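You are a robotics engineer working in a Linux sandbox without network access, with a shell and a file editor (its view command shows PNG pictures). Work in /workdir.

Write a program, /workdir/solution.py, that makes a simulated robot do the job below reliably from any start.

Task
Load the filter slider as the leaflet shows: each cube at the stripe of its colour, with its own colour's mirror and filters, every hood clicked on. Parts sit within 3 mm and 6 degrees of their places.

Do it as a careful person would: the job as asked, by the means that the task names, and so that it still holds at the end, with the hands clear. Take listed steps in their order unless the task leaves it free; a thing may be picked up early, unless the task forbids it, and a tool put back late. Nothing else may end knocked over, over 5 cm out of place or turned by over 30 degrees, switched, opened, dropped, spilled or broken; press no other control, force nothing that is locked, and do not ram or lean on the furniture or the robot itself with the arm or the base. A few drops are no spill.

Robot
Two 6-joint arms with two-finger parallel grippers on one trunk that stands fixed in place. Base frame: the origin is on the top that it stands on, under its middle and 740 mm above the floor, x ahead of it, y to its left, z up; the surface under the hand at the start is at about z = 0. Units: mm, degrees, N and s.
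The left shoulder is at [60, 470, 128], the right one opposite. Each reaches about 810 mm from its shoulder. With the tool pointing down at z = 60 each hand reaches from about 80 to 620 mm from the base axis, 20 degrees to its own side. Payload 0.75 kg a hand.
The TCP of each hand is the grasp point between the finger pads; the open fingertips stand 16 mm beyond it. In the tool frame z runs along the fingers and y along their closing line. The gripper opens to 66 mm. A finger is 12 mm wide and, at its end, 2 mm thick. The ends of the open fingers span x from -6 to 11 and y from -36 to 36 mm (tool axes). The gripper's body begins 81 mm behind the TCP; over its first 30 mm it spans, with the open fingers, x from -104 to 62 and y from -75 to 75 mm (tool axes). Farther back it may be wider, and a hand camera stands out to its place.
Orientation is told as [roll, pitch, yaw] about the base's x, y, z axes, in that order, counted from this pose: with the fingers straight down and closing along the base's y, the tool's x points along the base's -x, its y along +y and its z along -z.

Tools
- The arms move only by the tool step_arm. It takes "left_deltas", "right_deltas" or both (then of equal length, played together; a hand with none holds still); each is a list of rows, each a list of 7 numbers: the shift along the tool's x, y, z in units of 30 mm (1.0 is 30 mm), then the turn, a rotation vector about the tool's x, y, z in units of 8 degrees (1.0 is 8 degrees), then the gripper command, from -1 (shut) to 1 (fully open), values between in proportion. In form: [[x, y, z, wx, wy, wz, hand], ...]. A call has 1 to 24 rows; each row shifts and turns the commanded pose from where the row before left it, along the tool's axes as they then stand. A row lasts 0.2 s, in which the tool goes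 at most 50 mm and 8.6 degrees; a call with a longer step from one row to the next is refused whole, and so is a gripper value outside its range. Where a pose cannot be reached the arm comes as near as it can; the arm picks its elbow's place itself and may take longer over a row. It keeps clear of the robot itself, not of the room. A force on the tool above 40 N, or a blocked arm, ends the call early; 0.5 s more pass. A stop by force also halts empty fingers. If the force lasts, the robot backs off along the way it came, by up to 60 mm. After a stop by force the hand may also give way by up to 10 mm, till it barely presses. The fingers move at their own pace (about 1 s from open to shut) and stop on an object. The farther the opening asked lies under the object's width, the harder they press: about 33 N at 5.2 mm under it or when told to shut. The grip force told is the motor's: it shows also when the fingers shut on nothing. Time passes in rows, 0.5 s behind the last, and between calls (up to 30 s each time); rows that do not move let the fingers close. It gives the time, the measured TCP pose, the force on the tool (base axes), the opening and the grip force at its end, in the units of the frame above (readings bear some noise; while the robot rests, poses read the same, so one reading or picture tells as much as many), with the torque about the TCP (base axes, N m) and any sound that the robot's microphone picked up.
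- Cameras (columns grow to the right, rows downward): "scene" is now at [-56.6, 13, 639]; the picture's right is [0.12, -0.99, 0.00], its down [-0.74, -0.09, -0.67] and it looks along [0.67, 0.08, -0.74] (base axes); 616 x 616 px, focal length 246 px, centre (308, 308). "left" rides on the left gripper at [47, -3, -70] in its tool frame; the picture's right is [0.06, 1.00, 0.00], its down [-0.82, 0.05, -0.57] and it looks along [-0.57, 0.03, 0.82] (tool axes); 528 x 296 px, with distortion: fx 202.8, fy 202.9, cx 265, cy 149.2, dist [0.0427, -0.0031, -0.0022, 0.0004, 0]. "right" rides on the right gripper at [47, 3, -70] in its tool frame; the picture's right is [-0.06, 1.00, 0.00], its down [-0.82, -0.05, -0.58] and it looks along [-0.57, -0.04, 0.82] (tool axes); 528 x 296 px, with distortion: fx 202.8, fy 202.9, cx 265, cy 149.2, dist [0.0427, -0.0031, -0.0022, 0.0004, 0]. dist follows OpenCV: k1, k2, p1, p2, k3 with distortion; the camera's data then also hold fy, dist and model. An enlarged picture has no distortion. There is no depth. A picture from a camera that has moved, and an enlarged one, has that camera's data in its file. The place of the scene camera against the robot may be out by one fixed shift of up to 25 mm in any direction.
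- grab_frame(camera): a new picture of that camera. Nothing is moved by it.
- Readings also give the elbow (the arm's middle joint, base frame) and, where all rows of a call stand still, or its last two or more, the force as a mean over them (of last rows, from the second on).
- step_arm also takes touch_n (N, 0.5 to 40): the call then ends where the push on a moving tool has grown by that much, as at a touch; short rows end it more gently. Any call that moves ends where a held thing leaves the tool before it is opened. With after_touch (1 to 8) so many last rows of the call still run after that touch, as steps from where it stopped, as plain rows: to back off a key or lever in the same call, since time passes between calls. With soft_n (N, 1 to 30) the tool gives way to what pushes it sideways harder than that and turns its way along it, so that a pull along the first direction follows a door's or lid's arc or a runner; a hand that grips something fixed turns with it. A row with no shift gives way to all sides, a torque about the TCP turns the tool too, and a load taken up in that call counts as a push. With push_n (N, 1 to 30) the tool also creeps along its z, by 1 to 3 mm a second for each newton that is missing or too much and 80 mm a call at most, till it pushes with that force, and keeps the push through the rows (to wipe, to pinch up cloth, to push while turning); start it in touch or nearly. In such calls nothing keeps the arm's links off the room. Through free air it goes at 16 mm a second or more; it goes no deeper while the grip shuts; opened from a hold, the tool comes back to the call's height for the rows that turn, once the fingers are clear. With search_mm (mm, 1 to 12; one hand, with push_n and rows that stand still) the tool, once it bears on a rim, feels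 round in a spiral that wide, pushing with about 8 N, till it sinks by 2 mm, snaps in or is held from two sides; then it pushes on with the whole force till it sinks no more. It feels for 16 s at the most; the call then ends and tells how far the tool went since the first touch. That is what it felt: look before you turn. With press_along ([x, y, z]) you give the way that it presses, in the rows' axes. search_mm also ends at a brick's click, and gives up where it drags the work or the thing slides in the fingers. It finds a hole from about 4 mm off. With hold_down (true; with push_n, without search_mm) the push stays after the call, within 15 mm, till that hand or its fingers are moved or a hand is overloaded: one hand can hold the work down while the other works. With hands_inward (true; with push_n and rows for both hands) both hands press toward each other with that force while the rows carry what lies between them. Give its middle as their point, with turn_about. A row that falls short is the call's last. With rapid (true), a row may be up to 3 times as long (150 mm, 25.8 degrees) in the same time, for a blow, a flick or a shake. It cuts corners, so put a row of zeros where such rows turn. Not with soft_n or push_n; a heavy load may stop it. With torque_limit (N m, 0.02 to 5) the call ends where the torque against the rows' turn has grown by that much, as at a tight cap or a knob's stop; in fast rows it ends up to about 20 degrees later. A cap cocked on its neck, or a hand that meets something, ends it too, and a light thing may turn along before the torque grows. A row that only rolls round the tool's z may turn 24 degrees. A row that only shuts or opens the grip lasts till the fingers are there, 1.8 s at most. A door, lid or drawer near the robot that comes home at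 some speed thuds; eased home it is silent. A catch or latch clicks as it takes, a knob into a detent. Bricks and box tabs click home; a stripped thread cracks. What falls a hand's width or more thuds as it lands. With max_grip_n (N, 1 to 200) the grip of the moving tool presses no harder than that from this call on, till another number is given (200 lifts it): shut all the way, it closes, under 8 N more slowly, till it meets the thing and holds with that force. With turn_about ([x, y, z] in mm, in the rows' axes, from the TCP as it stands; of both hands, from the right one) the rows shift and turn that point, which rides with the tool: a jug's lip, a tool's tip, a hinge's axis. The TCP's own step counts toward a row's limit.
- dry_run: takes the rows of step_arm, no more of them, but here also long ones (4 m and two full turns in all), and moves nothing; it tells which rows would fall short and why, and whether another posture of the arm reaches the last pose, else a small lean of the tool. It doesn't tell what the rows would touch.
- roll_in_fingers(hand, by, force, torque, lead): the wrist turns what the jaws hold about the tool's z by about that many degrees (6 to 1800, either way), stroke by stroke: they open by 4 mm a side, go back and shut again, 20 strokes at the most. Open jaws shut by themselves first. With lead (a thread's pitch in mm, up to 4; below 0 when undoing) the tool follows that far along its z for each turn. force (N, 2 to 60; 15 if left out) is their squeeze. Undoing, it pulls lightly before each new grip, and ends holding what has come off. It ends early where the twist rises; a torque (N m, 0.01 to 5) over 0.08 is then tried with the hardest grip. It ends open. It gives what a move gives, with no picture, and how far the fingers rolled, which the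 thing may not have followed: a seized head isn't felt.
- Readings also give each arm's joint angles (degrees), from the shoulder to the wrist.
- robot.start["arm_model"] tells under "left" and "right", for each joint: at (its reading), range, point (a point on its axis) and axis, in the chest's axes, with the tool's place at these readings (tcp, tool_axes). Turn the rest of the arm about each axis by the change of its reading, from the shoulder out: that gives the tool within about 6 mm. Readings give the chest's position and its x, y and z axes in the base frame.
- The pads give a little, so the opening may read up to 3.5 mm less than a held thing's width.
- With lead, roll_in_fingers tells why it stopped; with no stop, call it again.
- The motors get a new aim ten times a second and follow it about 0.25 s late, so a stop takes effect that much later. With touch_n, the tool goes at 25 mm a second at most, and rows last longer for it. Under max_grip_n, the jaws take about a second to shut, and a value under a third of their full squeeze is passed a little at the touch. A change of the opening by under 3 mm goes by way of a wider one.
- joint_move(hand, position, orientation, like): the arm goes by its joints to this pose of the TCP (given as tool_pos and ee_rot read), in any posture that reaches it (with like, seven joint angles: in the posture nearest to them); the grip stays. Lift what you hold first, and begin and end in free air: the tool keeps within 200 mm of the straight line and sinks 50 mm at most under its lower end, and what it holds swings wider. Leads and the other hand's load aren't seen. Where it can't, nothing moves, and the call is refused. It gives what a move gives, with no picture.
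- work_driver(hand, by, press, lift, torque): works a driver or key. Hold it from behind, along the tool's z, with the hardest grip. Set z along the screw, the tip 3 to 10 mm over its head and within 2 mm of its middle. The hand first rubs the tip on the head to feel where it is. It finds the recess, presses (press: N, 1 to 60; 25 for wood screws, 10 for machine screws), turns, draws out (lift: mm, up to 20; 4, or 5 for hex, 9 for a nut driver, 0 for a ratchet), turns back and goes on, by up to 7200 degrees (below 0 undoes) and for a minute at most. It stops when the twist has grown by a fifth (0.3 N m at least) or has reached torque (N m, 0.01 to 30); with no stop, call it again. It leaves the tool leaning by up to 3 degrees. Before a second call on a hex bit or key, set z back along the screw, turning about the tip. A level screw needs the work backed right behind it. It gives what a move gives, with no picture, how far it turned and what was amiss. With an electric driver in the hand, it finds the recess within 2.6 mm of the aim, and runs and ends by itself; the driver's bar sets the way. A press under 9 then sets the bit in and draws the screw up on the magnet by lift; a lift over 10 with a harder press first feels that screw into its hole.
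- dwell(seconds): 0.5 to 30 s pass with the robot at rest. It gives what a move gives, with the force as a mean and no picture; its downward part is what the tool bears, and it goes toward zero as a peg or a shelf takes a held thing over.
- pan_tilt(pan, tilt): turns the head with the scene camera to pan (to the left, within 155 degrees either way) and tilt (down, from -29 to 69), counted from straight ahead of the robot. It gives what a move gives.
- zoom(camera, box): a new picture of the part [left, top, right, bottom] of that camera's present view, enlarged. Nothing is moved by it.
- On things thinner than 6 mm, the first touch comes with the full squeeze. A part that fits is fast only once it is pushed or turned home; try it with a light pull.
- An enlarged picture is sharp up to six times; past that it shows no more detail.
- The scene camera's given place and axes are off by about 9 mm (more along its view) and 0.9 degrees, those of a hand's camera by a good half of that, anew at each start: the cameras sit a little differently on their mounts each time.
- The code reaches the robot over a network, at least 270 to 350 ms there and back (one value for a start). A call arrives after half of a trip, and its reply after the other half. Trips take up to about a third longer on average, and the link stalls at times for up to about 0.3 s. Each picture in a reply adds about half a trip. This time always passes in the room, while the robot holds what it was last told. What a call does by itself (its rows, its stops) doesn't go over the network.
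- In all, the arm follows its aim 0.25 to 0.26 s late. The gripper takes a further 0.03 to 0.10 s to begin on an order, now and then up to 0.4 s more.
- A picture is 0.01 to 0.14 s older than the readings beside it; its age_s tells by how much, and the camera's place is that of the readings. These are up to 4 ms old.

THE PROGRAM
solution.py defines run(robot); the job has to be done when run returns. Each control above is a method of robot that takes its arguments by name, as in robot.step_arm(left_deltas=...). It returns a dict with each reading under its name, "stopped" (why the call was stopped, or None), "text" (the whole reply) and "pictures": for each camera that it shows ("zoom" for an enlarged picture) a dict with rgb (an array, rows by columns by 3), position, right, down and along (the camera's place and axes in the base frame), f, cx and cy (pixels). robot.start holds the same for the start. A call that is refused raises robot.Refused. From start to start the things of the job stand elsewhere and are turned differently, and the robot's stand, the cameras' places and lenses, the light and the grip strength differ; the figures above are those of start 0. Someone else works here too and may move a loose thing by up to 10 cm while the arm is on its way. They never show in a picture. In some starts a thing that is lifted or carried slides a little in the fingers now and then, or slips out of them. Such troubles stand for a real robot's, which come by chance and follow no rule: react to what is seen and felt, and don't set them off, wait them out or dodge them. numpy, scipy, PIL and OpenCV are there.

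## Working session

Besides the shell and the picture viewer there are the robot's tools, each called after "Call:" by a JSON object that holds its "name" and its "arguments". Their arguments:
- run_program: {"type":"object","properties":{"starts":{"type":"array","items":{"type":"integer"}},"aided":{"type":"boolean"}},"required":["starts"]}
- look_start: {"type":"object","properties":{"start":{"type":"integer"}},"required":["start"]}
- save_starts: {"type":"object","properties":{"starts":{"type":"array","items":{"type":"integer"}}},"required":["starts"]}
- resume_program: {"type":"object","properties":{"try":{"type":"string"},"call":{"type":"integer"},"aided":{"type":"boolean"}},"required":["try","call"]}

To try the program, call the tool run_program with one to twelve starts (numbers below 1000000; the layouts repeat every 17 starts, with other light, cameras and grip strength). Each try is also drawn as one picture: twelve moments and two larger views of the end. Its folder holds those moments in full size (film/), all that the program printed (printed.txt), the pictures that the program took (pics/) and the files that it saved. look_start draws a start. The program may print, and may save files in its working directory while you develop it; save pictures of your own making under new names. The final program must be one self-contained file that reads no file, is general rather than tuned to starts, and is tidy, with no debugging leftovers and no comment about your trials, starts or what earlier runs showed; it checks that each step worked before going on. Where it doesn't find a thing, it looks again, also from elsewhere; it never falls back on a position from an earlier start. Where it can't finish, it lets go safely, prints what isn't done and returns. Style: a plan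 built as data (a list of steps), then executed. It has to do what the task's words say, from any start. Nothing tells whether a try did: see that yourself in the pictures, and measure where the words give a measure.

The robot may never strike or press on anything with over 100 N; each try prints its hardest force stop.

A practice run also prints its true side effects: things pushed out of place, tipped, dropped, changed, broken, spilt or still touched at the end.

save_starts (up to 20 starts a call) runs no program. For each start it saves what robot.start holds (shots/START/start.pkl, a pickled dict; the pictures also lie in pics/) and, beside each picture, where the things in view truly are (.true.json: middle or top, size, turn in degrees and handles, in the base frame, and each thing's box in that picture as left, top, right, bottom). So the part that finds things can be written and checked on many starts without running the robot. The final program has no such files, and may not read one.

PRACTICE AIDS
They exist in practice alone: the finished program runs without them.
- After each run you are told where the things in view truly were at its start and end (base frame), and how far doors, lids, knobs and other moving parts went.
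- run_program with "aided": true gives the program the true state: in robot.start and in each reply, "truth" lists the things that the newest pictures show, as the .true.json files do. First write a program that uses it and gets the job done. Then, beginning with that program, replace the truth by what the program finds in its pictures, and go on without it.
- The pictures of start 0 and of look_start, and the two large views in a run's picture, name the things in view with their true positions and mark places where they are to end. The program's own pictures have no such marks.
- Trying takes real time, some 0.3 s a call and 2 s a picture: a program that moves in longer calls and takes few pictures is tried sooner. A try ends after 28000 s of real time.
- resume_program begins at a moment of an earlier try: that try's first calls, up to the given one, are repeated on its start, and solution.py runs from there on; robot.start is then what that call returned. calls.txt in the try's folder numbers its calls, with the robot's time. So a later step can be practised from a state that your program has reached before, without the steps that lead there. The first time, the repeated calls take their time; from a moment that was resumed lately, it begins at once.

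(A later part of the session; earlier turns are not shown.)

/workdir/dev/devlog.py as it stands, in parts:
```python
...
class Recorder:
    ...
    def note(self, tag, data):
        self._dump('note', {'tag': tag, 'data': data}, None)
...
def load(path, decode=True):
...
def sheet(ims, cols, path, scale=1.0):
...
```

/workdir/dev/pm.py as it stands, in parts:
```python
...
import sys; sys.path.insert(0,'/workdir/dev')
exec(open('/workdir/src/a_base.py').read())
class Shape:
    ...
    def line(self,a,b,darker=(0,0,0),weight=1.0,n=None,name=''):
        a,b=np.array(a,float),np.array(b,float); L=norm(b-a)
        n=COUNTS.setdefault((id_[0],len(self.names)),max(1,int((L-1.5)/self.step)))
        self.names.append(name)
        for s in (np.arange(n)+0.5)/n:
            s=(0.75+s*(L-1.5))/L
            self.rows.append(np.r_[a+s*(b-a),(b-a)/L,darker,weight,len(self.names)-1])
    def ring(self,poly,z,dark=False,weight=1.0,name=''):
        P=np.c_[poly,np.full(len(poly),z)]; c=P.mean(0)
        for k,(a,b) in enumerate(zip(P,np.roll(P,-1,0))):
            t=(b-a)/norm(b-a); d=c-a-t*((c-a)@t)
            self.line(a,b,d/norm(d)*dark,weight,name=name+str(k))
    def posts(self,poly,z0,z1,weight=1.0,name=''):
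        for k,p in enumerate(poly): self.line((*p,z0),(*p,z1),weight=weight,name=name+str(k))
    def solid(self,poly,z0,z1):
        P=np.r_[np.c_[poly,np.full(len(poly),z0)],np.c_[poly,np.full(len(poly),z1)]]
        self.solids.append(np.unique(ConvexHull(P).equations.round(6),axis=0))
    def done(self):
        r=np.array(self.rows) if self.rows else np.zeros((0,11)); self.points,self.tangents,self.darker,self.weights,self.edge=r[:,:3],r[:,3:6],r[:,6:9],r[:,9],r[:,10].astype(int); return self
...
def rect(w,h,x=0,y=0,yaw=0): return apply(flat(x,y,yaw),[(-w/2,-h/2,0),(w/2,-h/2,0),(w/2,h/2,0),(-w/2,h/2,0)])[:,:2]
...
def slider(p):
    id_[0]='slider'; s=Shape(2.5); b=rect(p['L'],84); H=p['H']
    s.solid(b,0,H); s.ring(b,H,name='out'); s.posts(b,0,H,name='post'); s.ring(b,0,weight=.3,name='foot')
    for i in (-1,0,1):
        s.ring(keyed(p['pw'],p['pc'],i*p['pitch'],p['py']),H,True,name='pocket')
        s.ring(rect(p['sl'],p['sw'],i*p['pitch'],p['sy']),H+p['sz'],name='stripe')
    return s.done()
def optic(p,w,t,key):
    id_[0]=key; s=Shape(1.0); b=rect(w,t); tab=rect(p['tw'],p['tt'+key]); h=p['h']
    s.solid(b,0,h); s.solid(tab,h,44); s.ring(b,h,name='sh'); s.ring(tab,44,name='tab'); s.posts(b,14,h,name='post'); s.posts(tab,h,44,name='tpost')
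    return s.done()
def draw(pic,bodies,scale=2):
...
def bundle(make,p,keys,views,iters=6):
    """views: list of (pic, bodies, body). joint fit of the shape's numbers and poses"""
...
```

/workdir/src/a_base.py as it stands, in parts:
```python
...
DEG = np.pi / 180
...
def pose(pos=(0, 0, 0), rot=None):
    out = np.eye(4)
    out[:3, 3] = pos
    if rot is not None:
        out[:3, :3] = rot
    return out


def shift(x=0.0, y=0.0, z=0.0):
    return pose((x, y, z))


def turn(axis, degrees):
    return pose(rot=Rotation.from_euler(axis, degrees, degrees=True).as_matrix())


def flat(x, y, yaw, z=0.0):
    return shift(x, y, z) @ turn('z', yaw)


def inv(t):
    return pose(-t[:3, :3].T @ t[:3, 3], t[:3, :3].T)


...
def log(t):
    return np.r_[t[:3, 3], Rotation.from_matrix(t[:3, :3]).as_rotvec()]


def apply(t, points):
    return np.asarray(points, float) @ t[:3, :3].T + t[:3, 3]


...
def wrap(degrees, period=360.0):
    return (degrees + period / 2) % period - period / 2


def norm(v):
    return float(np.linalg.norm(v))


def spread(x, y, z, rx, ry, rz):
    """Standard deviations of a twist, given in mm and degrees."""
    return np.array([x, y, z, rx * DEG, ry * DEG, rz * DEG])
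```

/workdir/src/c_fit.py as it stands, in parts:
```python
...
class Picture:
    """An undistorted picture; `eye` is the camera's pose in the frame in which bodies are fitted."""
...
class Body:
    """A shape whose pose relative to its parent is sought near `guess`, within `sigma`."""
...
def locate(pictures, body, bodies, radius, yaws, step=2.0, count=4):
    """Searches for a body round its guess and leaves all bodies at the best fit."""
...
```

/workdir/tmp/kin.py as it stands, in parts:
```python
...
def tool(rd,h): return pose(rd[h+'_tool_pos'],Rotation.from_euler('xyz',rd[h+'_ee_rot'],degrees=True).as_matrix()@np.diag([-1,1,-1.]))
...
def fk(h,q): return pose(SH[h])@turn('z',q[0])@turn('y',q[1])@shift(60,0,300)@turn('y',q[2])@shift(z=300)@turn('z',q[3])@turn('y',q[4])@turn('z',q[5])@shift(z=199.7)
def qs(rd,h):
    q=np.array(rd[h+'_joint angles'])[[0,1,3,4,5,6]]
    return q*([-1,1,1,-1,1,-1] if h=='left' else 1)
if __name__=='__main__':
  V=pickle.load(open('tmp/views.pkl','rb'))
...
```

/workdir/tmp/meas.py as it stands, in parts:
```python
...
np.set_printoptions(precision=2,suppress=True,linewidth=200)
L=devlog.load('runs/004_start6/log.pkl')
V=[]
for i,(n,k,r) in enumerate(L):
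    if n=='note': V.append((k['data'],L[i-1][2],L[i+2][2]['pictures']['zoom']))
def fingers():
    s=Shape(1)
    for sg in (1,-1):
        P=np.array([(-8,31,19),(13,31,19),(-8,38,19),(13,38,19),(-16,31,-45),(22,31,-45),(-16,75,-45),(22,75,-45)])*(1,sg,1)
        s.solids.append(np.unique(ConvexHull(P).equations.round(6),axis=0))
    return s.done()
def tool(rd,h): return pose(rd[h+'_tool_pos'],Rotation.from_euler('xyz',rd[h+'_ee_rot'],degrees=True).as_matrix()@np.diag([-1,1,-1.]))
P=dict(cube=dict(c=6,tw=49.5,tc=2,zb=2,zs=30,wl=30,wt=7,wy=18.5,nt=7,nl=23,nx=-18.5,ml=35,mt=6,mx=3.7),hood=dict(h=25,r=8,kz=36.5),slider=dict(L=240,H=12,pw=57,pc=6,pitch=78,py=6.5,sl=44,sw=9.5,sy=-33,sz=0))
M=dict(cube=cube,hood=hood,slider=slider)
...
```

View /workdir/tmp/a.png

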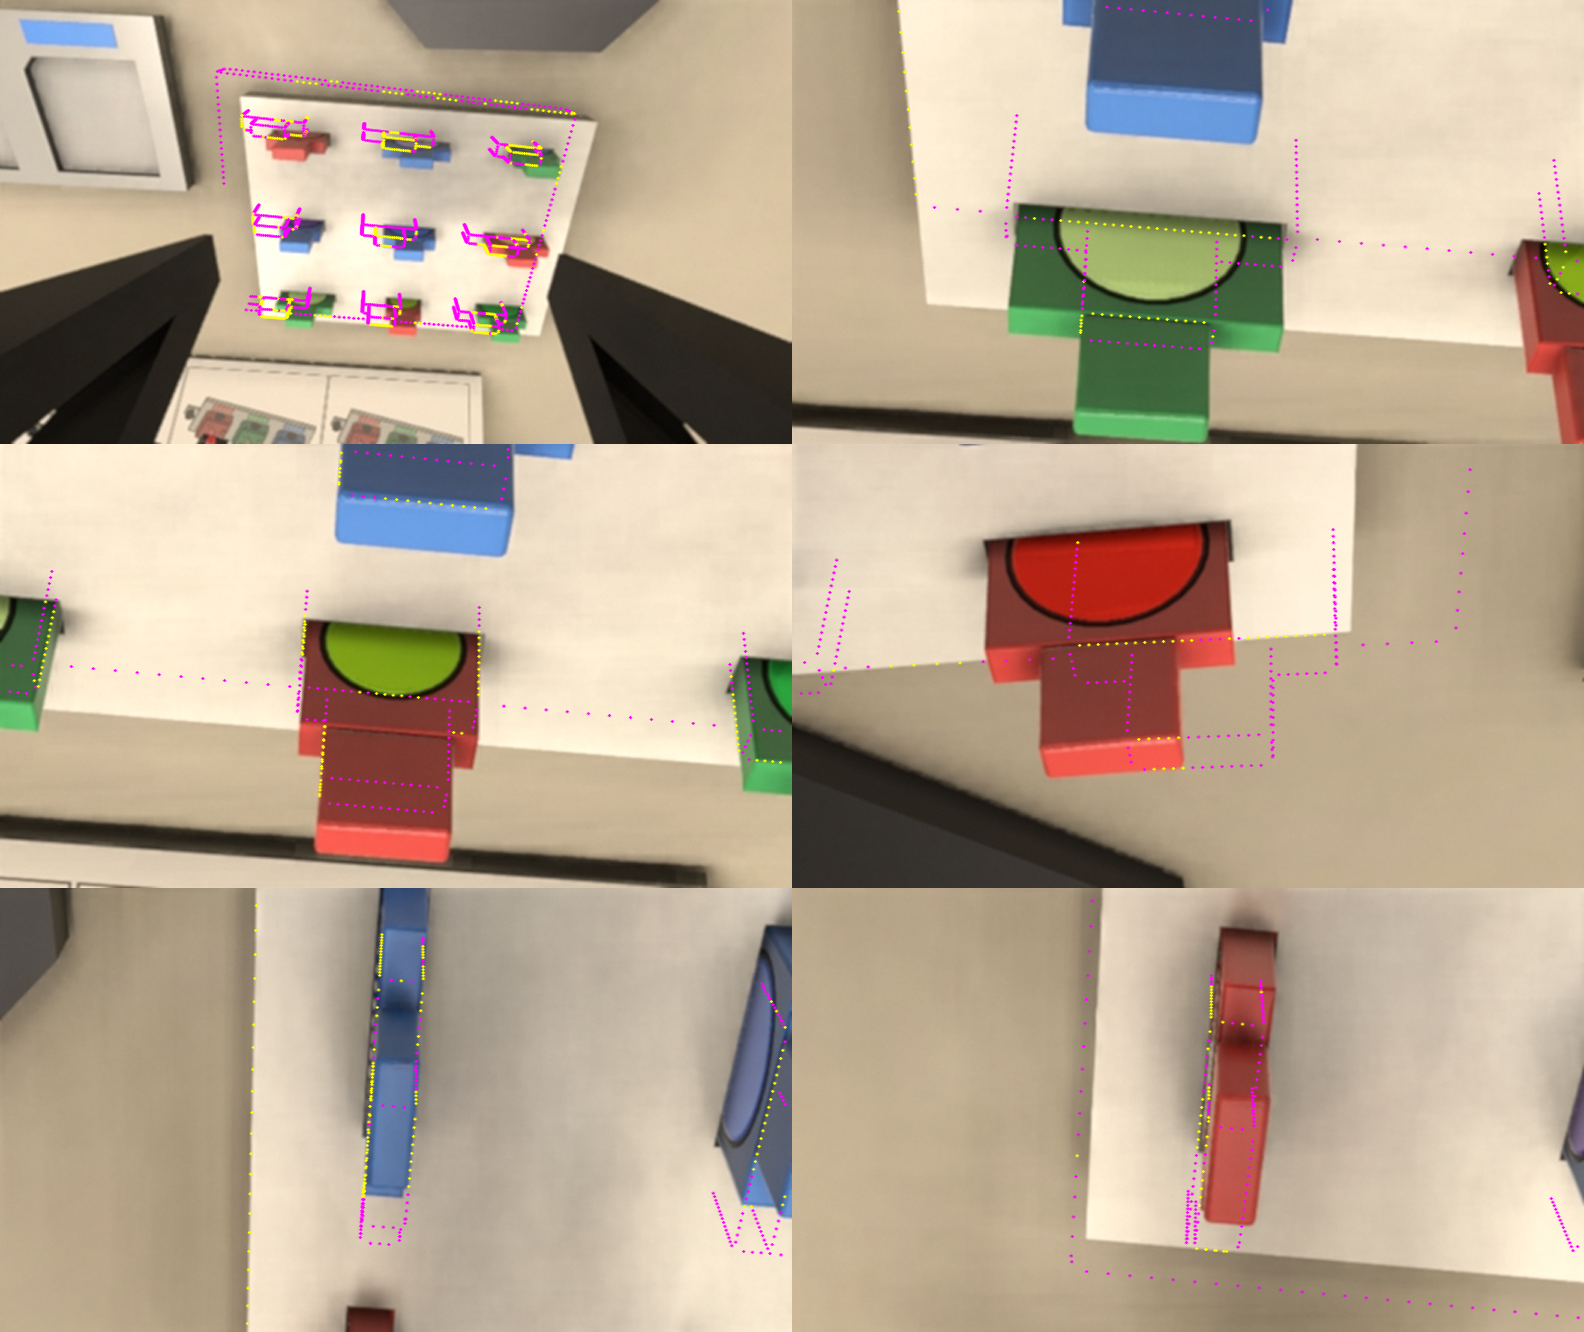

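```bash
cd /workdir; cat > tmp/meas2.py <<'E'
src=open('tmp/meas.py').read(); exec(src[:src.index("P=dict(cube")])
src=open('tmp/kin.py').read(); exec(src[src.index("SH="):src.index("if __name__")])
x=np.array([1.06,-0.63,0.48,-2.62,-0.16,2.48,1.26,-2.87,-2.57,-0.16,0.19,0.2])
def rack(p):
    id_[0]='rack'; s=Shape(3); b=rect(p['L'],p['W']); s.solid(b,0,p['H']); s.ring(b,p['H']); s.posts(b,0,p['H']); s.ring(b,0,weight=.3); return s.done()
pr=dict(L=180,W=132,H=18); po=dict(tw=16,h=30,ttm=5,ttn=6,ttw=6)
T=[('m',206,425),('n',251,363),('w',254,423),('m',299,361),('n',209,485),('w',305,481),('m',257,483),('n',302,421),('w',203,365)]
WT=dict(m=(34,5),n=(22,6),w=(29,6)); G=flat(254,423,-93)
ims=[];VR=[];VO={k:[] for k in WT}
for d,rd,z in V:
    if d[0]!='rack': continue
    pic=Picture(z); h='left'; q=qs(rd,h); tl=tool(rd,h)@inv(fk(h,q))@fk(h,q+x[:6]); pic.eye=tl@inv(tool(rd,h))@pic.told@exp(x[6:12]*[1,1,1,DEG,DEG,DEG])
    root=Body(None,G,spread(3,3,3,1,1,1)); f=Body(fingers(),tl,matched=False)
    r=Body(rack(pr),np.eye(4),parent=root)
    os_=[Body(optic(po,*WT[k],k),shift(*(np.round(apply(inv(G),(x_,y,0))[:2]/(60,48))*(60,48)),5),spread(.2,.2,.1,.3,.3,.3),root) for k,x_,y in T]
    fit([pic],[root,r,f]+os_,(5,4,3,2,1,.6,.5))
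    print(d[2:],['%.2f'%o.share for o in os_ if o.seen>20],log(inv(G)@root.pose)[:3]); ims.append(draw(pic,[r,f]+os_,1.5))
    if d[4]>200: VR.append((pic,[root,r,f]+os_,r))
    else:
        for (k,x_,y),o in zip(T,os_):
            if (x_,y)==tuple(d[2][:2]): VO[k].append((pic,[root,r,f]+os_,o))
bundle(rack,pr,['L','W'],VR)
for k in VO: bundle(lambda p:optic(p,*WT[k],k),dict(po),['tw','h','tt'+k],VO[k])
devlog.sheet([ims[i] for i in (0,2,3,6,7,9)],2,'tmp/a.png')
E
python3 tmp/meas2.py
```

```text
([254, 423, 30], 0, 280, 0) ['0.90', '0.73', '1.00', '0.90', '0.70', '0.87', '0.70', '0.84', '0.85'] [ 2.33 -1.98 -0.76]
([254, 423, 30], -90, 280, 0) ['0.73', '1.00', '0.97', '0.73', '0.77', '0.85', '0.71', '0.77', '0.80'] [ 2.46 -1.28 -0.29]
([299, 361, 35], 0, 180, -25) ['0.85', '0.80', '0.76'] [ 0.75 -1.45 -1.68]
([302, 421, 35], 0, 180, -25) ['0.85', '1.00', '0.90', '0.73'] [ 1.4  -1.3  -1.92]
([305, 481, 35], 0, 180, -25) ['0.75', '0.96'] [ 2.72 -1.11 -1.38]
([209, 485, 35], 170, 180, -25) ['0.86', '0.87'] [1.6  0.2  0.63]
([203, 365, 35], 170, 180, -25) ['0.74'] [ 1.07 -0.82 -0.22]
([206, 425, 35], -90, 180, 0) ['0.83', '0.98'] [ 1.14 -1.26 -0.38]
([209, 485, 35], 90, 180, 0) ['0.86'] [ 1.06 -0.24 -1.2 ]
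([203, 365, 35], -90, 180, 0) ['0.80'] [ 0.26 -1.84 -0.32]
{'L': '182.96+-1.78', 'W': '133.67+-1.33'} mad px 0.5045152743973885
{'tw': '15.81+-0.04', 'h': '29.18+-0.09', 'ttm': '4.99+-0.04'} mad px 0.3478950471382616
{'tw': '15.83+-0.03', 'h': '29.18+-0.07', 'ttn': '5.86+-0.05'} mad px 0.2613580778098419
{'tw': '15.79+-0.03', 'h': '29.27+-0.05', 'ttw': '5.76+-0.04'} mad px 0.24706838872604492
```

View /workdir/tmp/a.png

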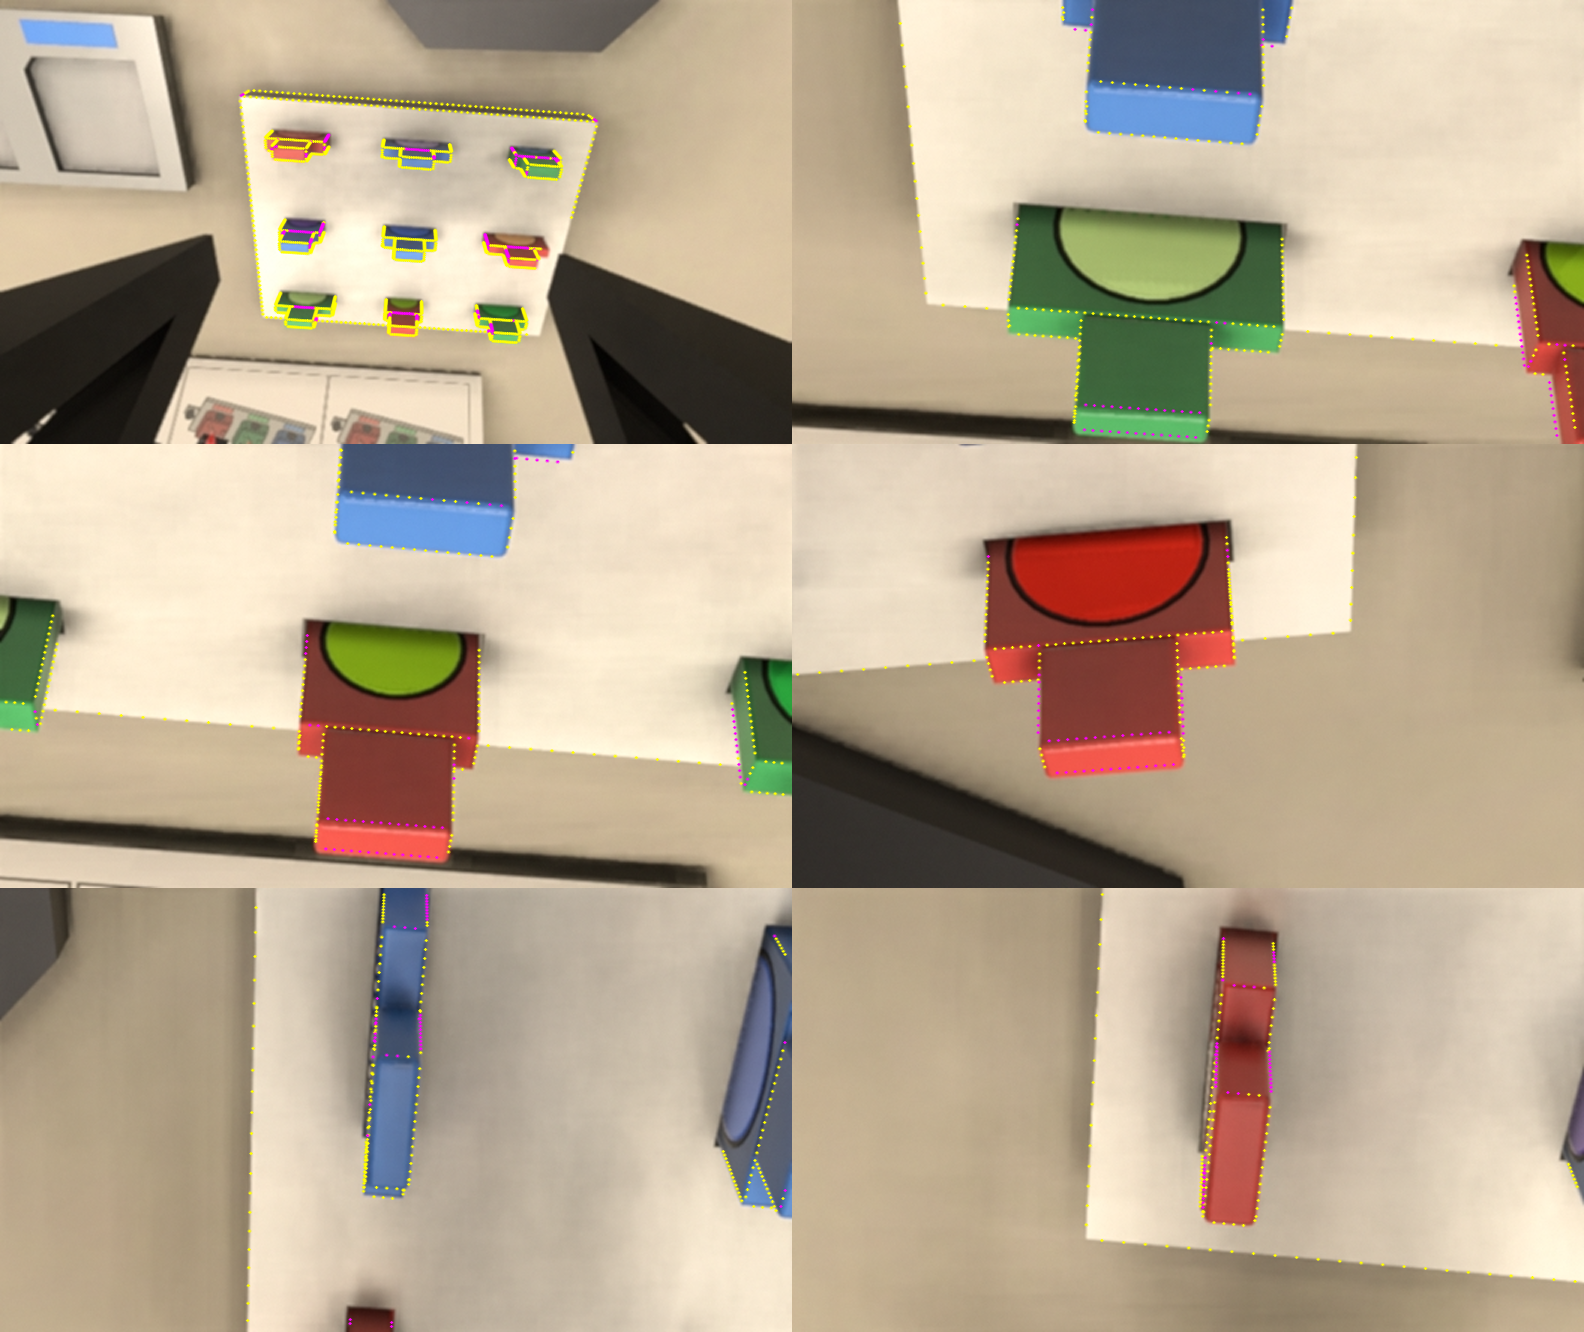

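```bash
cd /workdir
cat > dev/kin.py <<'E'
SH={'left':np.array([60,470,128.]),'right':np.array([60,-470,128.])}
def tool(rd,h): return pose(rd[h+'_tool_pos'],Rotation.from_euler('xyz',rd[h+'_ee_rot'],degrees=True).as_matrix()@np.diag([-1,1,-1.]))
def fk(h,q): return pose(SH[h])@turn('z',q[0])@turn('y',q[1])@shift(60,0,300)@turn('y',q[2])@shift(z=300)@turn('z',q[3])@turn('y',q[4])@turn('z',q[5])@shift(z=199.7)
def ik(h,T):
    w=T[:3,3]-199.7*T[:3,2]-SH[h]; r=np.hypot(w[0],w[1]); d=np.hypot(r,w[2]); U=np.hypot(60,300); off=np.arctan2(60,300)
    c=(d*d-U*U-300**2)/(2*U*300)
    if abs(c)>1: return None
    b=np.arccos(c); q1=np.arctan2(r,w[2])-np.arctan2(300*np.sin(b),U+300*np.cos(b))-off
    q=np.array([np.arctan2(w[1],w[0]),q1,b+off])/DEG
    R=(turn('z',q[0])@turn('y',q[1]+q[2]))[:3,:3].T@T[:3,:3]
    return np.r_[q,np.array([np.arctan2(R[1,2],R[0,2]),np.arccos(R[2,2]),np.arctan2(R[2,1],-R[2,0])])/DEG]
def down(x,y,z,yaw=0,pitch=0): return shift(x,y,z)@turn('z',yaw)@turn('y',pitch)@turn('y',180)
def jm(robot,h,T):
    return robot.joint_move(hand=h,position=T[:3,3].tolist(),orientation=Rotation.from_matrix(T[:3,:3]@np.diag([-1,1,-1.])).as_euler('xyz',degrees=True).tolist())
def row(A,B,g=1):
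    e=log(inv(A)@B); return list(e[:3]/30)+list(e[3:]/DEG/8)+[g]
E
cat > solution.py <<'E'
exec(open('/workdir/dev/pm.py').read()); exec(open('/workdir/dev/kin.py').read())
import devlog
def run(robot):
    robot=devlog.Recorder(robot)
    s=[t for t in robot.start['truth'] if t['name']=='filter slider'][0]
    jm(robot,'right',down(330,-250,150,90))
    robot.pan_tilt(pan=-30,tilt=45)
    robot.zoom(camera='scene',box=[208,158,408,358])
    jm(robot,'right',down(330,-250,150,50))
    robot.zoom(camera='scene',box=[208,158,408,358])
    jm(robot,'right',down(330,-480,200,0))
    yaw=wrap(s['yaw']+90+45,180)-45
    c=np.array(s['centre']); T=down(c[0],c[1],110,yaw)@shift(-20)
    h='left'
    jm(robot,h,shift(z=60)@T); r=jm(robot,h,T); q0=ik(h,T); cmd=T
    for j in range(6):
        for k,a in enumerate([.5,1,1.25,1,.75,.5,.25,0,-.5,-1,-1.25,-1,-.75,-.5,-.25,0]):
            q=q0.copy(); q[j]+=a*(1 if j<3 else 2); new=fk(h,q)
            r=robot.step_arm(left_deltas=[row(cmd,new)]); cmd=new
            robot.note('step',(j,q))
            robot.zoom(camera=h,box=[115,20,415,188])
E
```

```text
(no output)
```

Call:
{"name": "run_program", "arguments": {"starts": [6,14], "aided": true}}

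```text
start 6: the program ran to its end; ended at 157 s after 200 calls; force stops 0; side effects: none; picture: runs/006_start6/film.png
truly, at the start (base frame, mm): filter slider middle [190.0, 166.0, 13.0], turned -91.0 degrees; filter cube middle [253.0, -207.0, 18.0], turned -16.0 degrees; mirror middle [206.0, 425.0, 27.0], turned -93.0 degrees; narrow filter middle [251.0, 363.0, 27.0], turned -93.0 degrees; wide filter middle [254.0, 423.0, 27.0], turned -93.0 degrees; filter cube middle [389.0, -288.0, 18.0], turned -176.0 degrees; mirror middle [299.0, 361.0, 27.0], turned -93.0 degrees; narrow filter middle [209.0, 485.0, 27.0], turned -93.0 degrees; wide filter middle [305.0, 481.0, 27.0], turned -93.0 degrees; filter cube middle [201.0, -42.0, 18.0], turned 157.0 degrees; mirror middle [257.0, 483.0, 27.0], turned -93.0 degrees; narrow filter middle [302.0, 421.0, 27.0], turned -93.0 degrees; wide filter middle [203.0, 365.0, 27.0], turned -93.0 degrees; light hood middle [338.0, -81.0, 19.0], turned 77.0 degrees; light hood middle [432.0, -54.0, 19.0], turned -25.0 degrees; light hood middle [356.0, -173.0, 19.0], turned 48.0 degrees
truly, at the end (base frame, mm): filter slider middle [190.0, 166.0, 13.0], turned -91.0 degrees; filter cube middle [253.0, -207.0, 18.0], turned -16.0 degrees; filter cube middle [389.0, -288.0, 18.0], turned -176.0 degrees; mirror middle [299.0, 361.0, 27.0], turned -93.0 degrees; wide filter middle [305.0, 481.0, 27.0], turned -93.0 degrees; filter cube middle [201.0, -42.0, 18.0], turned 157.0 degrees; narrow filter middle [302.0, 421.0, 27.0], turned -93.0 degrees; light hood middle [338.0, -81.0, 19.0], turned 77.0 degrees; light hood middle [432.0, -54.0, 19.0], turned -25.0 degrees; light hood middle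 [356.0, -173.0, 19.0], turned 48.0 degrees; leaflet middle [457.0, 265.0, 133.0], turned -92.0 degrees; optics holder middle [254.0, 423.0, 9.0], turned -93.0 degrees

start 14: the program ran to its end; ended at 168 s after 200 calls; force stops 0; side effects: none; picture: runs/006_start14/film.png
truly, at the start (base frame, mm): filter slider middle [300.0, 3.0, 13.0], turned -78.0 degrees; filter cube middle [293.0, -321.0, 18.0], turned 35.0 degrees; mirror middle [339.0, 287.0, 27.0], turned -108.0 degrees; narrow filter middle [366.0, 215.0, 27.0], turned -108.0 degrees; wide filter middle [385.0, 272.0, 27.0], turned -108.0 degrees; filter cube middle [215.0, -429.0, 18.0], turned -91.0 degrees; mirror middle [411.0, 200.0, 27.0], turned -108.0 degrees; narrow filter middle [358.0, 344.0, 27.0], turned -108.0 degrees; wide filter middle [449.0, 314.0, 27.0], turned -108.0 degrees; filter cube middle [235.0, -221.0, 18.0], turned 173.0 degrees; mirror middle [403.0, 329.0, 27.0], turned -108.0 degrees; narrow filter middle [430.0, 257.0, 27.0], turned -108.0 degrees; wide filter middle [320.0, 230.0, 27.0], turned -108.0 degrees; light hood middle [436.0, -132.0, 19.0], turned -65.0 degrees; light hood middle [390.0, -290.0, 19.0], turned 87.0 degrees; light hood middle [445.0, -370.0, 19.0], turned -75.0 degrees
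truly, at the end (base frame, mm): filter slider middle [300.0, 3.0, 13.0], turned -78.0 degrees; filter cube middle [293.0, -321.0, 18.0], turned 35.0 degrees; mirror middle [339.0, 287.0, 27.0], turned -108.0 degrees; narrow filter middle [366.0, 215.0, 27.0], turned -108.0 degrees; wide filter middle [385.0, 272.0, 27.0], turned -108.0 degrees; filter cube middle [215.0, -429.0, 18.0], turned -91.0 degrees; mirror middle [411.0, 200.0, 27.0], turned -108.0 degrees; narrow filter middle [358.0, 344.0, 27.0], turned -108.0 degrees; filter cube middle [235.0, -221.0, 18.0], turned 173.0 degrees; mirror middle [403.0, 329.0, 27.0], turned -108.0 degrees; narrow filter middle [430.0, 257.0, 27.0], turned -108.0 degrees; wide filter middle [320.0, 230.0, 27.0], turned -108.0 degrees; light hood middle [436.0, -132.0, 19.0], turned -65.0 degrees; light hood middle [390.0, -290.0, 19.0], turned 87.0 degrees; light hood middle [445.0, -370.0, 19.0], turned -75.0 degrees; leaflet middle [602.0, 6.0, 133.0], turned -88.0 degrees
```

```bash
cd /workdir; cat > tmp/fr.py <<'E'
src=open('tmp/meas.py').read(); exec(src[:src.index("L=devlog")]); exec(src[src.index("def fingers"):src.index("def tool")]); exec(open('/workdir/dev/kin.py').read())
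import glob
ps=dict(L=240,H=14,pw=57.5,pc=6.5,pitch=78,py=5.9,sl=44,sw=10,sy=-33.15,sz=.9)
ims=[];res={}
for st in (6,14):
    L=devlog.load(f'runs/006_start{st}/log.pkl'); s=[t for t in L[0][2]['truth'] if t['name']=='filter slider'][0]
    G=flat(*s['centre'][:2],s['yaw'])@shift(-13); ims+=[r['pictures']['zoom']['rgb'] for n,k,r in L if n=='zoom' and k['camera']=='scene']
    E=None; out=[]; h='left'
    for i,(n,k,r) in enumerate(L):
        if n!='note': continue
        j,qc=k['data']; rd=L[i-1][2]; pic=Picture(L[i+1][2]['pictures']['zoom']); pic.eye=pic.told
        if E is None: M=inv(tool(rd,h))@pic.told
        b=Body(slider(ps),G if E is None else E,spread(20,20,10,5,5,8)); f=Body(fingers(),tool(rd,h),matched=False,margin=5)
        if E is None: locate([pic],b,[b,f],35,np.arange(-9,10,3),2.5,6)
        fit([pic],[b,f]); E=b.pose
        true=G@inv(b.pose)@pic.told@inv(M)
        out.append(np.r_[j,qc,ik(h,tool(rd,h)),ik(h,pic.told@inv(M)),ik(h,true),b.share,rd['left_force']])
    res[st]=np.array(out)
pickle.dump(res,open('tmp/fr.pkl','wb'))
f=lambda i:(255*(i/255.)**0.6).astype('uint8')
devlog.sheet([f(i) for i in ims[:2]],2,'tmp/a.png',1.2)
E
python3 tmp/fr.py; python3 -c "
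import pickle,numpy as np
np.set_printoptions(precision=2,suppress=True,linewidth=200)
R=pickle.load(open('tmp/fr.pkl','rb'))
for st,A in R.items():
    print(st,A[0,1:7],A[:,25].min())
    for j in range(6):
        B=A[A[:,0]==j]; q0=A[-1,1+j]
        print(j,'cmd ',B[:,1+j]-q0); print('  read',B[:,7+j]-q0); print('  crep',B[:,13+j]-B[:,7+j]); d=B[:,19+j]-B[:,13+j]; print('  true-read',d-d.mean())
"
```

```text
6 [-63.26   0.64 112.45   0.    66.92 -62.76] 0.9955555555555555
0 cmd  [ 0.5   1.    1.25  1.    0.75  0.5   0.25  0.   -0.5  -1.   -1.25 -1.   -0.75 -0.5  -0.25  0.  ]
  read [ 0.28  0.92  1.    1.12  0.88  0.55  0.13  0.08 -0.21 -0.86 -0.91 -0.91 -0.76 -0.55 -0.37 -0.03]
  crep [-0.   -0.09 -0.02 -0.08 -0.05 -0.24 -0.11 -0.05 -0.1  -0.07 -0.08 -0.08 -0.08 -0.05 -0.06 -0.04]
  true-read [ 0.07  0.12  0.07  0.05  0.1   0.2   0.16  0.03 -0.03 -0.18 -0.16 -0.17 -0.13 -0.14 -0.07  0.08]
1 cmd  [ 0.5   1.    1.25  1.    0.75  0.5   0.25  0.   -0.5  -1.   -1.25 -1.   -0.75 -0.5  -0.25  0.  ]
  read [0.48 1.06 1.36 1.42 1.46 1.49 1.39 1.3  0.75 0.6  0.07 0.07 0.04 0.01 0.06 0.2 ]
  crep [ 0.03 -0.08 -0.01 -0.05 -0.01 -0.08 -0.03 -0.02 -0.03 -0.03 -0.01 -0.12 -0.12 -0.1  -0.13 -0.04]
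  true-read [ 0.02 -0.03  0.03 -0.02 -0.11 -0.07 -0.06 -0.04 -0.04 -0.08  0.01  0.12  0.07  0.1   0.1   0.01]
2 cmd  [ 0.5   1.    1.25  1.    0.75  0.5   0.25  0.   -0.5  -1.   -1.25 -1.   -0.75 -0.5  -0.25  0.  ]
  read [ 0.69  0.97  1.4   1.44  1.39  1.37  1.01  0.86  0.7   0.08 -0.31 -0.35 -0.26 -0.28  0.02  0.32]
  crep [ 0.02  0.2   0.11  0.06  0.1   0.01  0.06 -0.04  0.05  0.01  0.04  0.02  0.01  0.03  0.04  0.07]
  true-read [ 0.03  0.07  0.03  0.06  0.07  0.12  0.07  0.12  0.09 -0.13 -0.1  -0.1  -0.11 -0.1  -0.06 -0.07]
3 cmd  [ 1.   2.   2.5  2.   1.5  1.   0.5  0.  -1.  -2.  -2.5 -2.  -1.5 -1.  -0.5  0. ]
  read [ 0.94  1.96  2.35  2.45  1.72  1.23  0.75  0.35 -0.92 -1.65 -2.29 -2.29 -1.8  -1.26 -0.77 -0.28]
  crep [ 0.14  0.02  0.15  0.05 -0.03  0.01  0.06  0.02  0.03 -0.1   0.07  0.06  0.04  0.03  0.03  0.03]
  true-read [-0.15 -0.07 -0.17 -0.14 -0.08 -0.17 -0.2  -0.09  0.1   0.2   0.23  0.21  0.23  0.08  0.08 -0.05]
4 cmd  [ 1.   2.   2.5  2.   1.5  1.   0.5  0.  -1.  -2.  -2.5 -2.  -1.5 -1.  -0.5  0. ]
  read [ 0.61  1.75  1.88  1.96  1.96  1.07  0.71  0.01 -0.67 -1.78 -2.15 -2.42 -1.68 -1.53 -0.88 -0.15]
  crep [ 0.04  0.1  -0.01 -0.08 -0.09 -0.01 -0.07  0.07 -0.16 -0.08 -0.03  0.05  0.01 -0.11  0.01  0.02]
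  true-read [-0.08 -0.13 -0.13 -0.14 -0.14 -0.12 -0.06 -0.11  0.08  0.16  0.13  0.07  0.18  0.17  0.11 -0.  ]
5 cmd  [ 1.   2.   2.5  2.   1.5  1.   0.5  0.  -1.  -2.  -2.5 -2.  -1.5 -1.  -0.5  0. ]
  read [ 0.78  1.77  2.    2.    1.64  1.43  0.77  0.67 -0.43 -1.71 -2.11 -2.1  -1.71 -0.84 -0.35 -0.1 ]
  crep [-0.16 -0.14 -0.01 -0.02 -0.09 -0.02 -0.14 -0.11 -0.13 -0.08 -0.1  -0.12 -0.15 -0.17 -0.15 -0.11]
  true-read [ 0.01  0.01  0.13  0.04  0.04  0.08  0.12  0.07 -0.05 -0.07 -0.12 -0.13 -0.09 -0.01 -0.07  0.03]
14 [-60.22  37.79  55.77   0.    86.44 -72.72] 0.9947643979057592
0 cmd  [ 0.5   1.    1.25  1.    0.75  0.5   0.25  0.   -0.5  -1.   -1.25 -1.   -0.75 -0.5  -0.25  0.  ]
  read [ 0.35  0.78  0.99  1.01  0.83  0.63  0.34  0.05 -0.39 -0.99 -1.09 -1.14 -0.78 -0.5  -0.45 -0.22]
  crep [ 0.    0.02  0.   -0.01 -0.    0.    0.01  0.01  0.01  0.03 -0.03  0.01  0.01  0.01 -0.   -0.02]
  true-read [-0.03  0.04  0.13  0.13  0.08 -0.03 -0.05 -0.01  0.02 -0.08 -0.09 -0.11 -0.02 -0.01  0.03 -0.01]
1 cmd  [ 0.5   1.    1.25  1.    0.75  0.5   0.25  0.   -0.5  -1.   -1.25 -1.   -0.75 -0.5  -0.25  0.  ]
  read [0.96 1.4  1.48 1.63 1.64 1.66 1.65 1.65 1.44 1.36 1.25 1.09 1.12 1.07 1.04 1.03]
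  crep [-0.1   0.1   0.06  0.04  0.04  0.05  0.05 -0.01 -0.06 -0.07 -0.03  0.04 -0.11 -0.11 -0.1  -0.1 ]
  true-read [ 0.01  0.   -0.04 -0.03 -0.02 -0.   -0.03  0.02  0.03  0.01  0.02 -0.04 -0.    0.03 -0.    0.04]
2 cmd  [ 0.5   1.    1.25  1.    0.75  0.5   0.25  0.   -0.5  -1.   -1.25 -1.   -0.75 -0.5  -0.25  0.  ]
  read [ 0.46  1.12  1.33  1.14  1.26  1.01  0.83  0.65  0.18 -0.36 -0.52 -0.43 -0.7  -0.49  0.26  0.2 ]
  crep [-0.05  0.04 -0.08 -0.08 -0.24 -0.13 -0.16 -0.08 -0.14 -0.01 -0.06 -0.08  0.02 -0.04 -0.03  0.04]
  true-read [-0.07 -0.12 -0.02 -0.14 -0.05 -0.08 -0.11 -0.09  0.08  0.11  0.16  0.15  0.09  0.04  0.02  0.03]
3 cmd  [ 1.   2.   2.5  2.   1.5  1.   0.5  0.  -1.  -2.  -2.5 -2.  -1.5 -1.  -0.5  0. ]
  read [ 0.65  1.69  2.23  2.04  1.82  1.22  0.76  0.   -0.54 -1.78 -2.09 -2.22 -1.58 -1.01 -0.69 -0.41]
  crep [-0.03 -0.03  0.04  0.   -0.03 -0.08 -0.1   0.04 -0.05 -0.11 -0.08  0.04  0.03  0.11  0.03  0.13]
  true-read [ 0.15 -0.11 -0.23 -0.27 -0.21  0.1   0.15 -0.    0.02  0.07  0.12  0.12  0.09  0.02 -0.01  0.01]
4 cmd  [ 1.   2.   2.5  2.   1.5  1.   0.5  0.  -1.  -2.  -2.5 -2.  -1.5 -1.  -0.5  0. ]
  read [ 0.82  1.45  2.18  2.2   1.51  1.31  0.66 -0.08 -0.83 -1.6  -1.99 -2.05 -1.51 -1.38 -0.7  -0.61]
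  crep [ 0.06  0.19  0.13  0.02  0.01  0.03  0.06 -0.07  0.06 -0.17  0.03  0.    0.12  0.06 -0.02  0.21]
  true-read [ 0.06 -0.04 -0.16 -0.09 -0.05 -0.02  0.09  0.12  0.04 -0.05 -0.08  0.   -0.11  0.02  0.13  0.13]
5 cmd  [ 1.   2.   2.5  2.   1.5  1.   0.5  0.  -1.  -2.  -2.5 -2.  -1.5 -1.  -0.5  0. ]
  read [ 0.93  1.78  2.18  2.2   1.92  0.99  0.69  0.29 -1.03 -1.8  -2.27 -2.31 -1.78 -1.47 -0.49 -0.27]
  crep [-0.07  0.08  0.02  0.01 -0.04  0.02  0.08  0.02 -0.01 -0.02 -0.03  0.02  0.03 -0.04  0.04 -0.  ]
  true-read [-0.   -0.03 -0.01 -0.01  0.02  0.01 -0.01  0.02 -0.02  0.02  0.01  0.01  0.    0.02 -0.01 -0.01]
```

View /workdir/tmp/a.png

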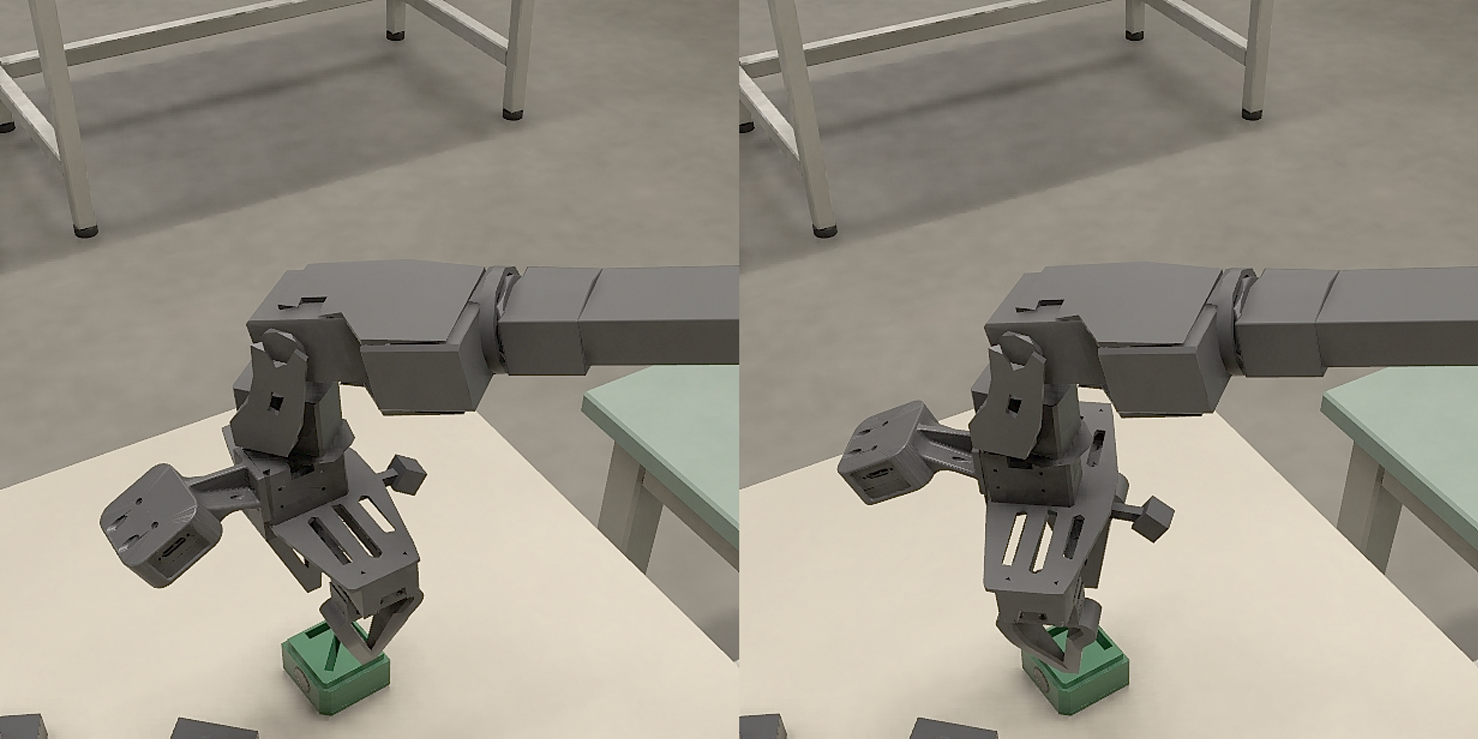

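```bash
cd /workdir; cat > tmp/fr2.py <<'E'
exec(open('/workdir/src/a_base.py').read()); exec(open('/workdir/dev/kin.py').read())
import pickle,cv2
R=pickle.load(open('tmp/fr.pkl','rb'))
W,H=420,330; im=np.full((2*H+2*H,3*W,3),255,np.uint8)
for si,(st,A) in enumerate(R.items()):
    for j in range(6):
        B=A[A[:,0]==j]; q0=A[-1,1:7]; e=np.eye(6)[j]*.01
        tip=lambda q:(fk('left',q)@shift(z=40))[:3,3] if j<5 else fk('left',q)[:3,0]*100
        d=(tip(q0+e)-tip(q0))/.01; lever=norm(d)
        c=B[:,1+j]-q0[j]; o=np.array([(j%3)*W+W/2,(si*2+j//3)*H+H/2]); sc=120/(1 if j<3 else 2)
        for col,sl in (((0,0,255),slice(7,13)),((0,160,0),slice(13,19)),((255,0,0),slice(19,25))):
            y=np.array([tip(q)@d/lever**2 for q in B[:,sl]]); y-=y.mean()
            P=(o+np.c_[c,-y]*sc).astype(int); cv2.polylines(im,[P],False,col,1,cv2.LINE_AA)
            for p in P: cv2.circle(im,tuple(map(int,p)),2,col,-1)
        cv2.putText(im,f'start {st} joint {j} lever {lever:.1f} mm/deg',(int(o[0]-W/2+5),int(o[1]-H/2+15)),0,.5,(0,0,0))
        cv2.line(im,tuple((o+(-150,150)).astype(int)),tuple((o+(150,-150)).astype(int)),(200,200,200))
    # tip noise across the lever
    t=np.array([(fk('left',q)@shift(z=40))[:3,3] for q in A[:,19:25]]); r=np.array([(fk('left',q)@shift(z=40))[:3,3] for q in A[:,7:13]]); r2=np.array([(fk('left',q)@shift(z=40))[:3,3] for q in A[:,13:19]])
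    print(st,'true-read step noise',np.diff(t-r,axis=0).std(0)/1.41,np.diff(t-r2,axis=0).std(0)/1.41,'overall',(t-r).std(0)); m=A[:,0]==5; print(' joint5 only: true',np.diff(t[m],axis=0).std(0),'read',np.diff(r[m],axis=0).std(0))
cv2.imwrite('tmp/a.png',im)
E
python3 tmp/fr2.py
```

```text
6 true-read step noise [0.13794814 0.13050587 0.12634846] [0.12640728 0.11231594 0.1019824 ] overall [0.24611239 0.1932786  0.21580099]
 joint5 only: true [0.18309007 0.2824056  0.06829365] read [0.18925705 0.29994181 0.11694641]
14 true-read step noise [0.15378237 0.19081952 0.14556102] [0.09670001 0.12048844 0.09936477] overall [0.19920698 0.22667275 0.19612489]
 joint5 only: true [0.59246723 0.6962971  0.18231317] read [0.6278947  0.74822305 0.25015981]
```

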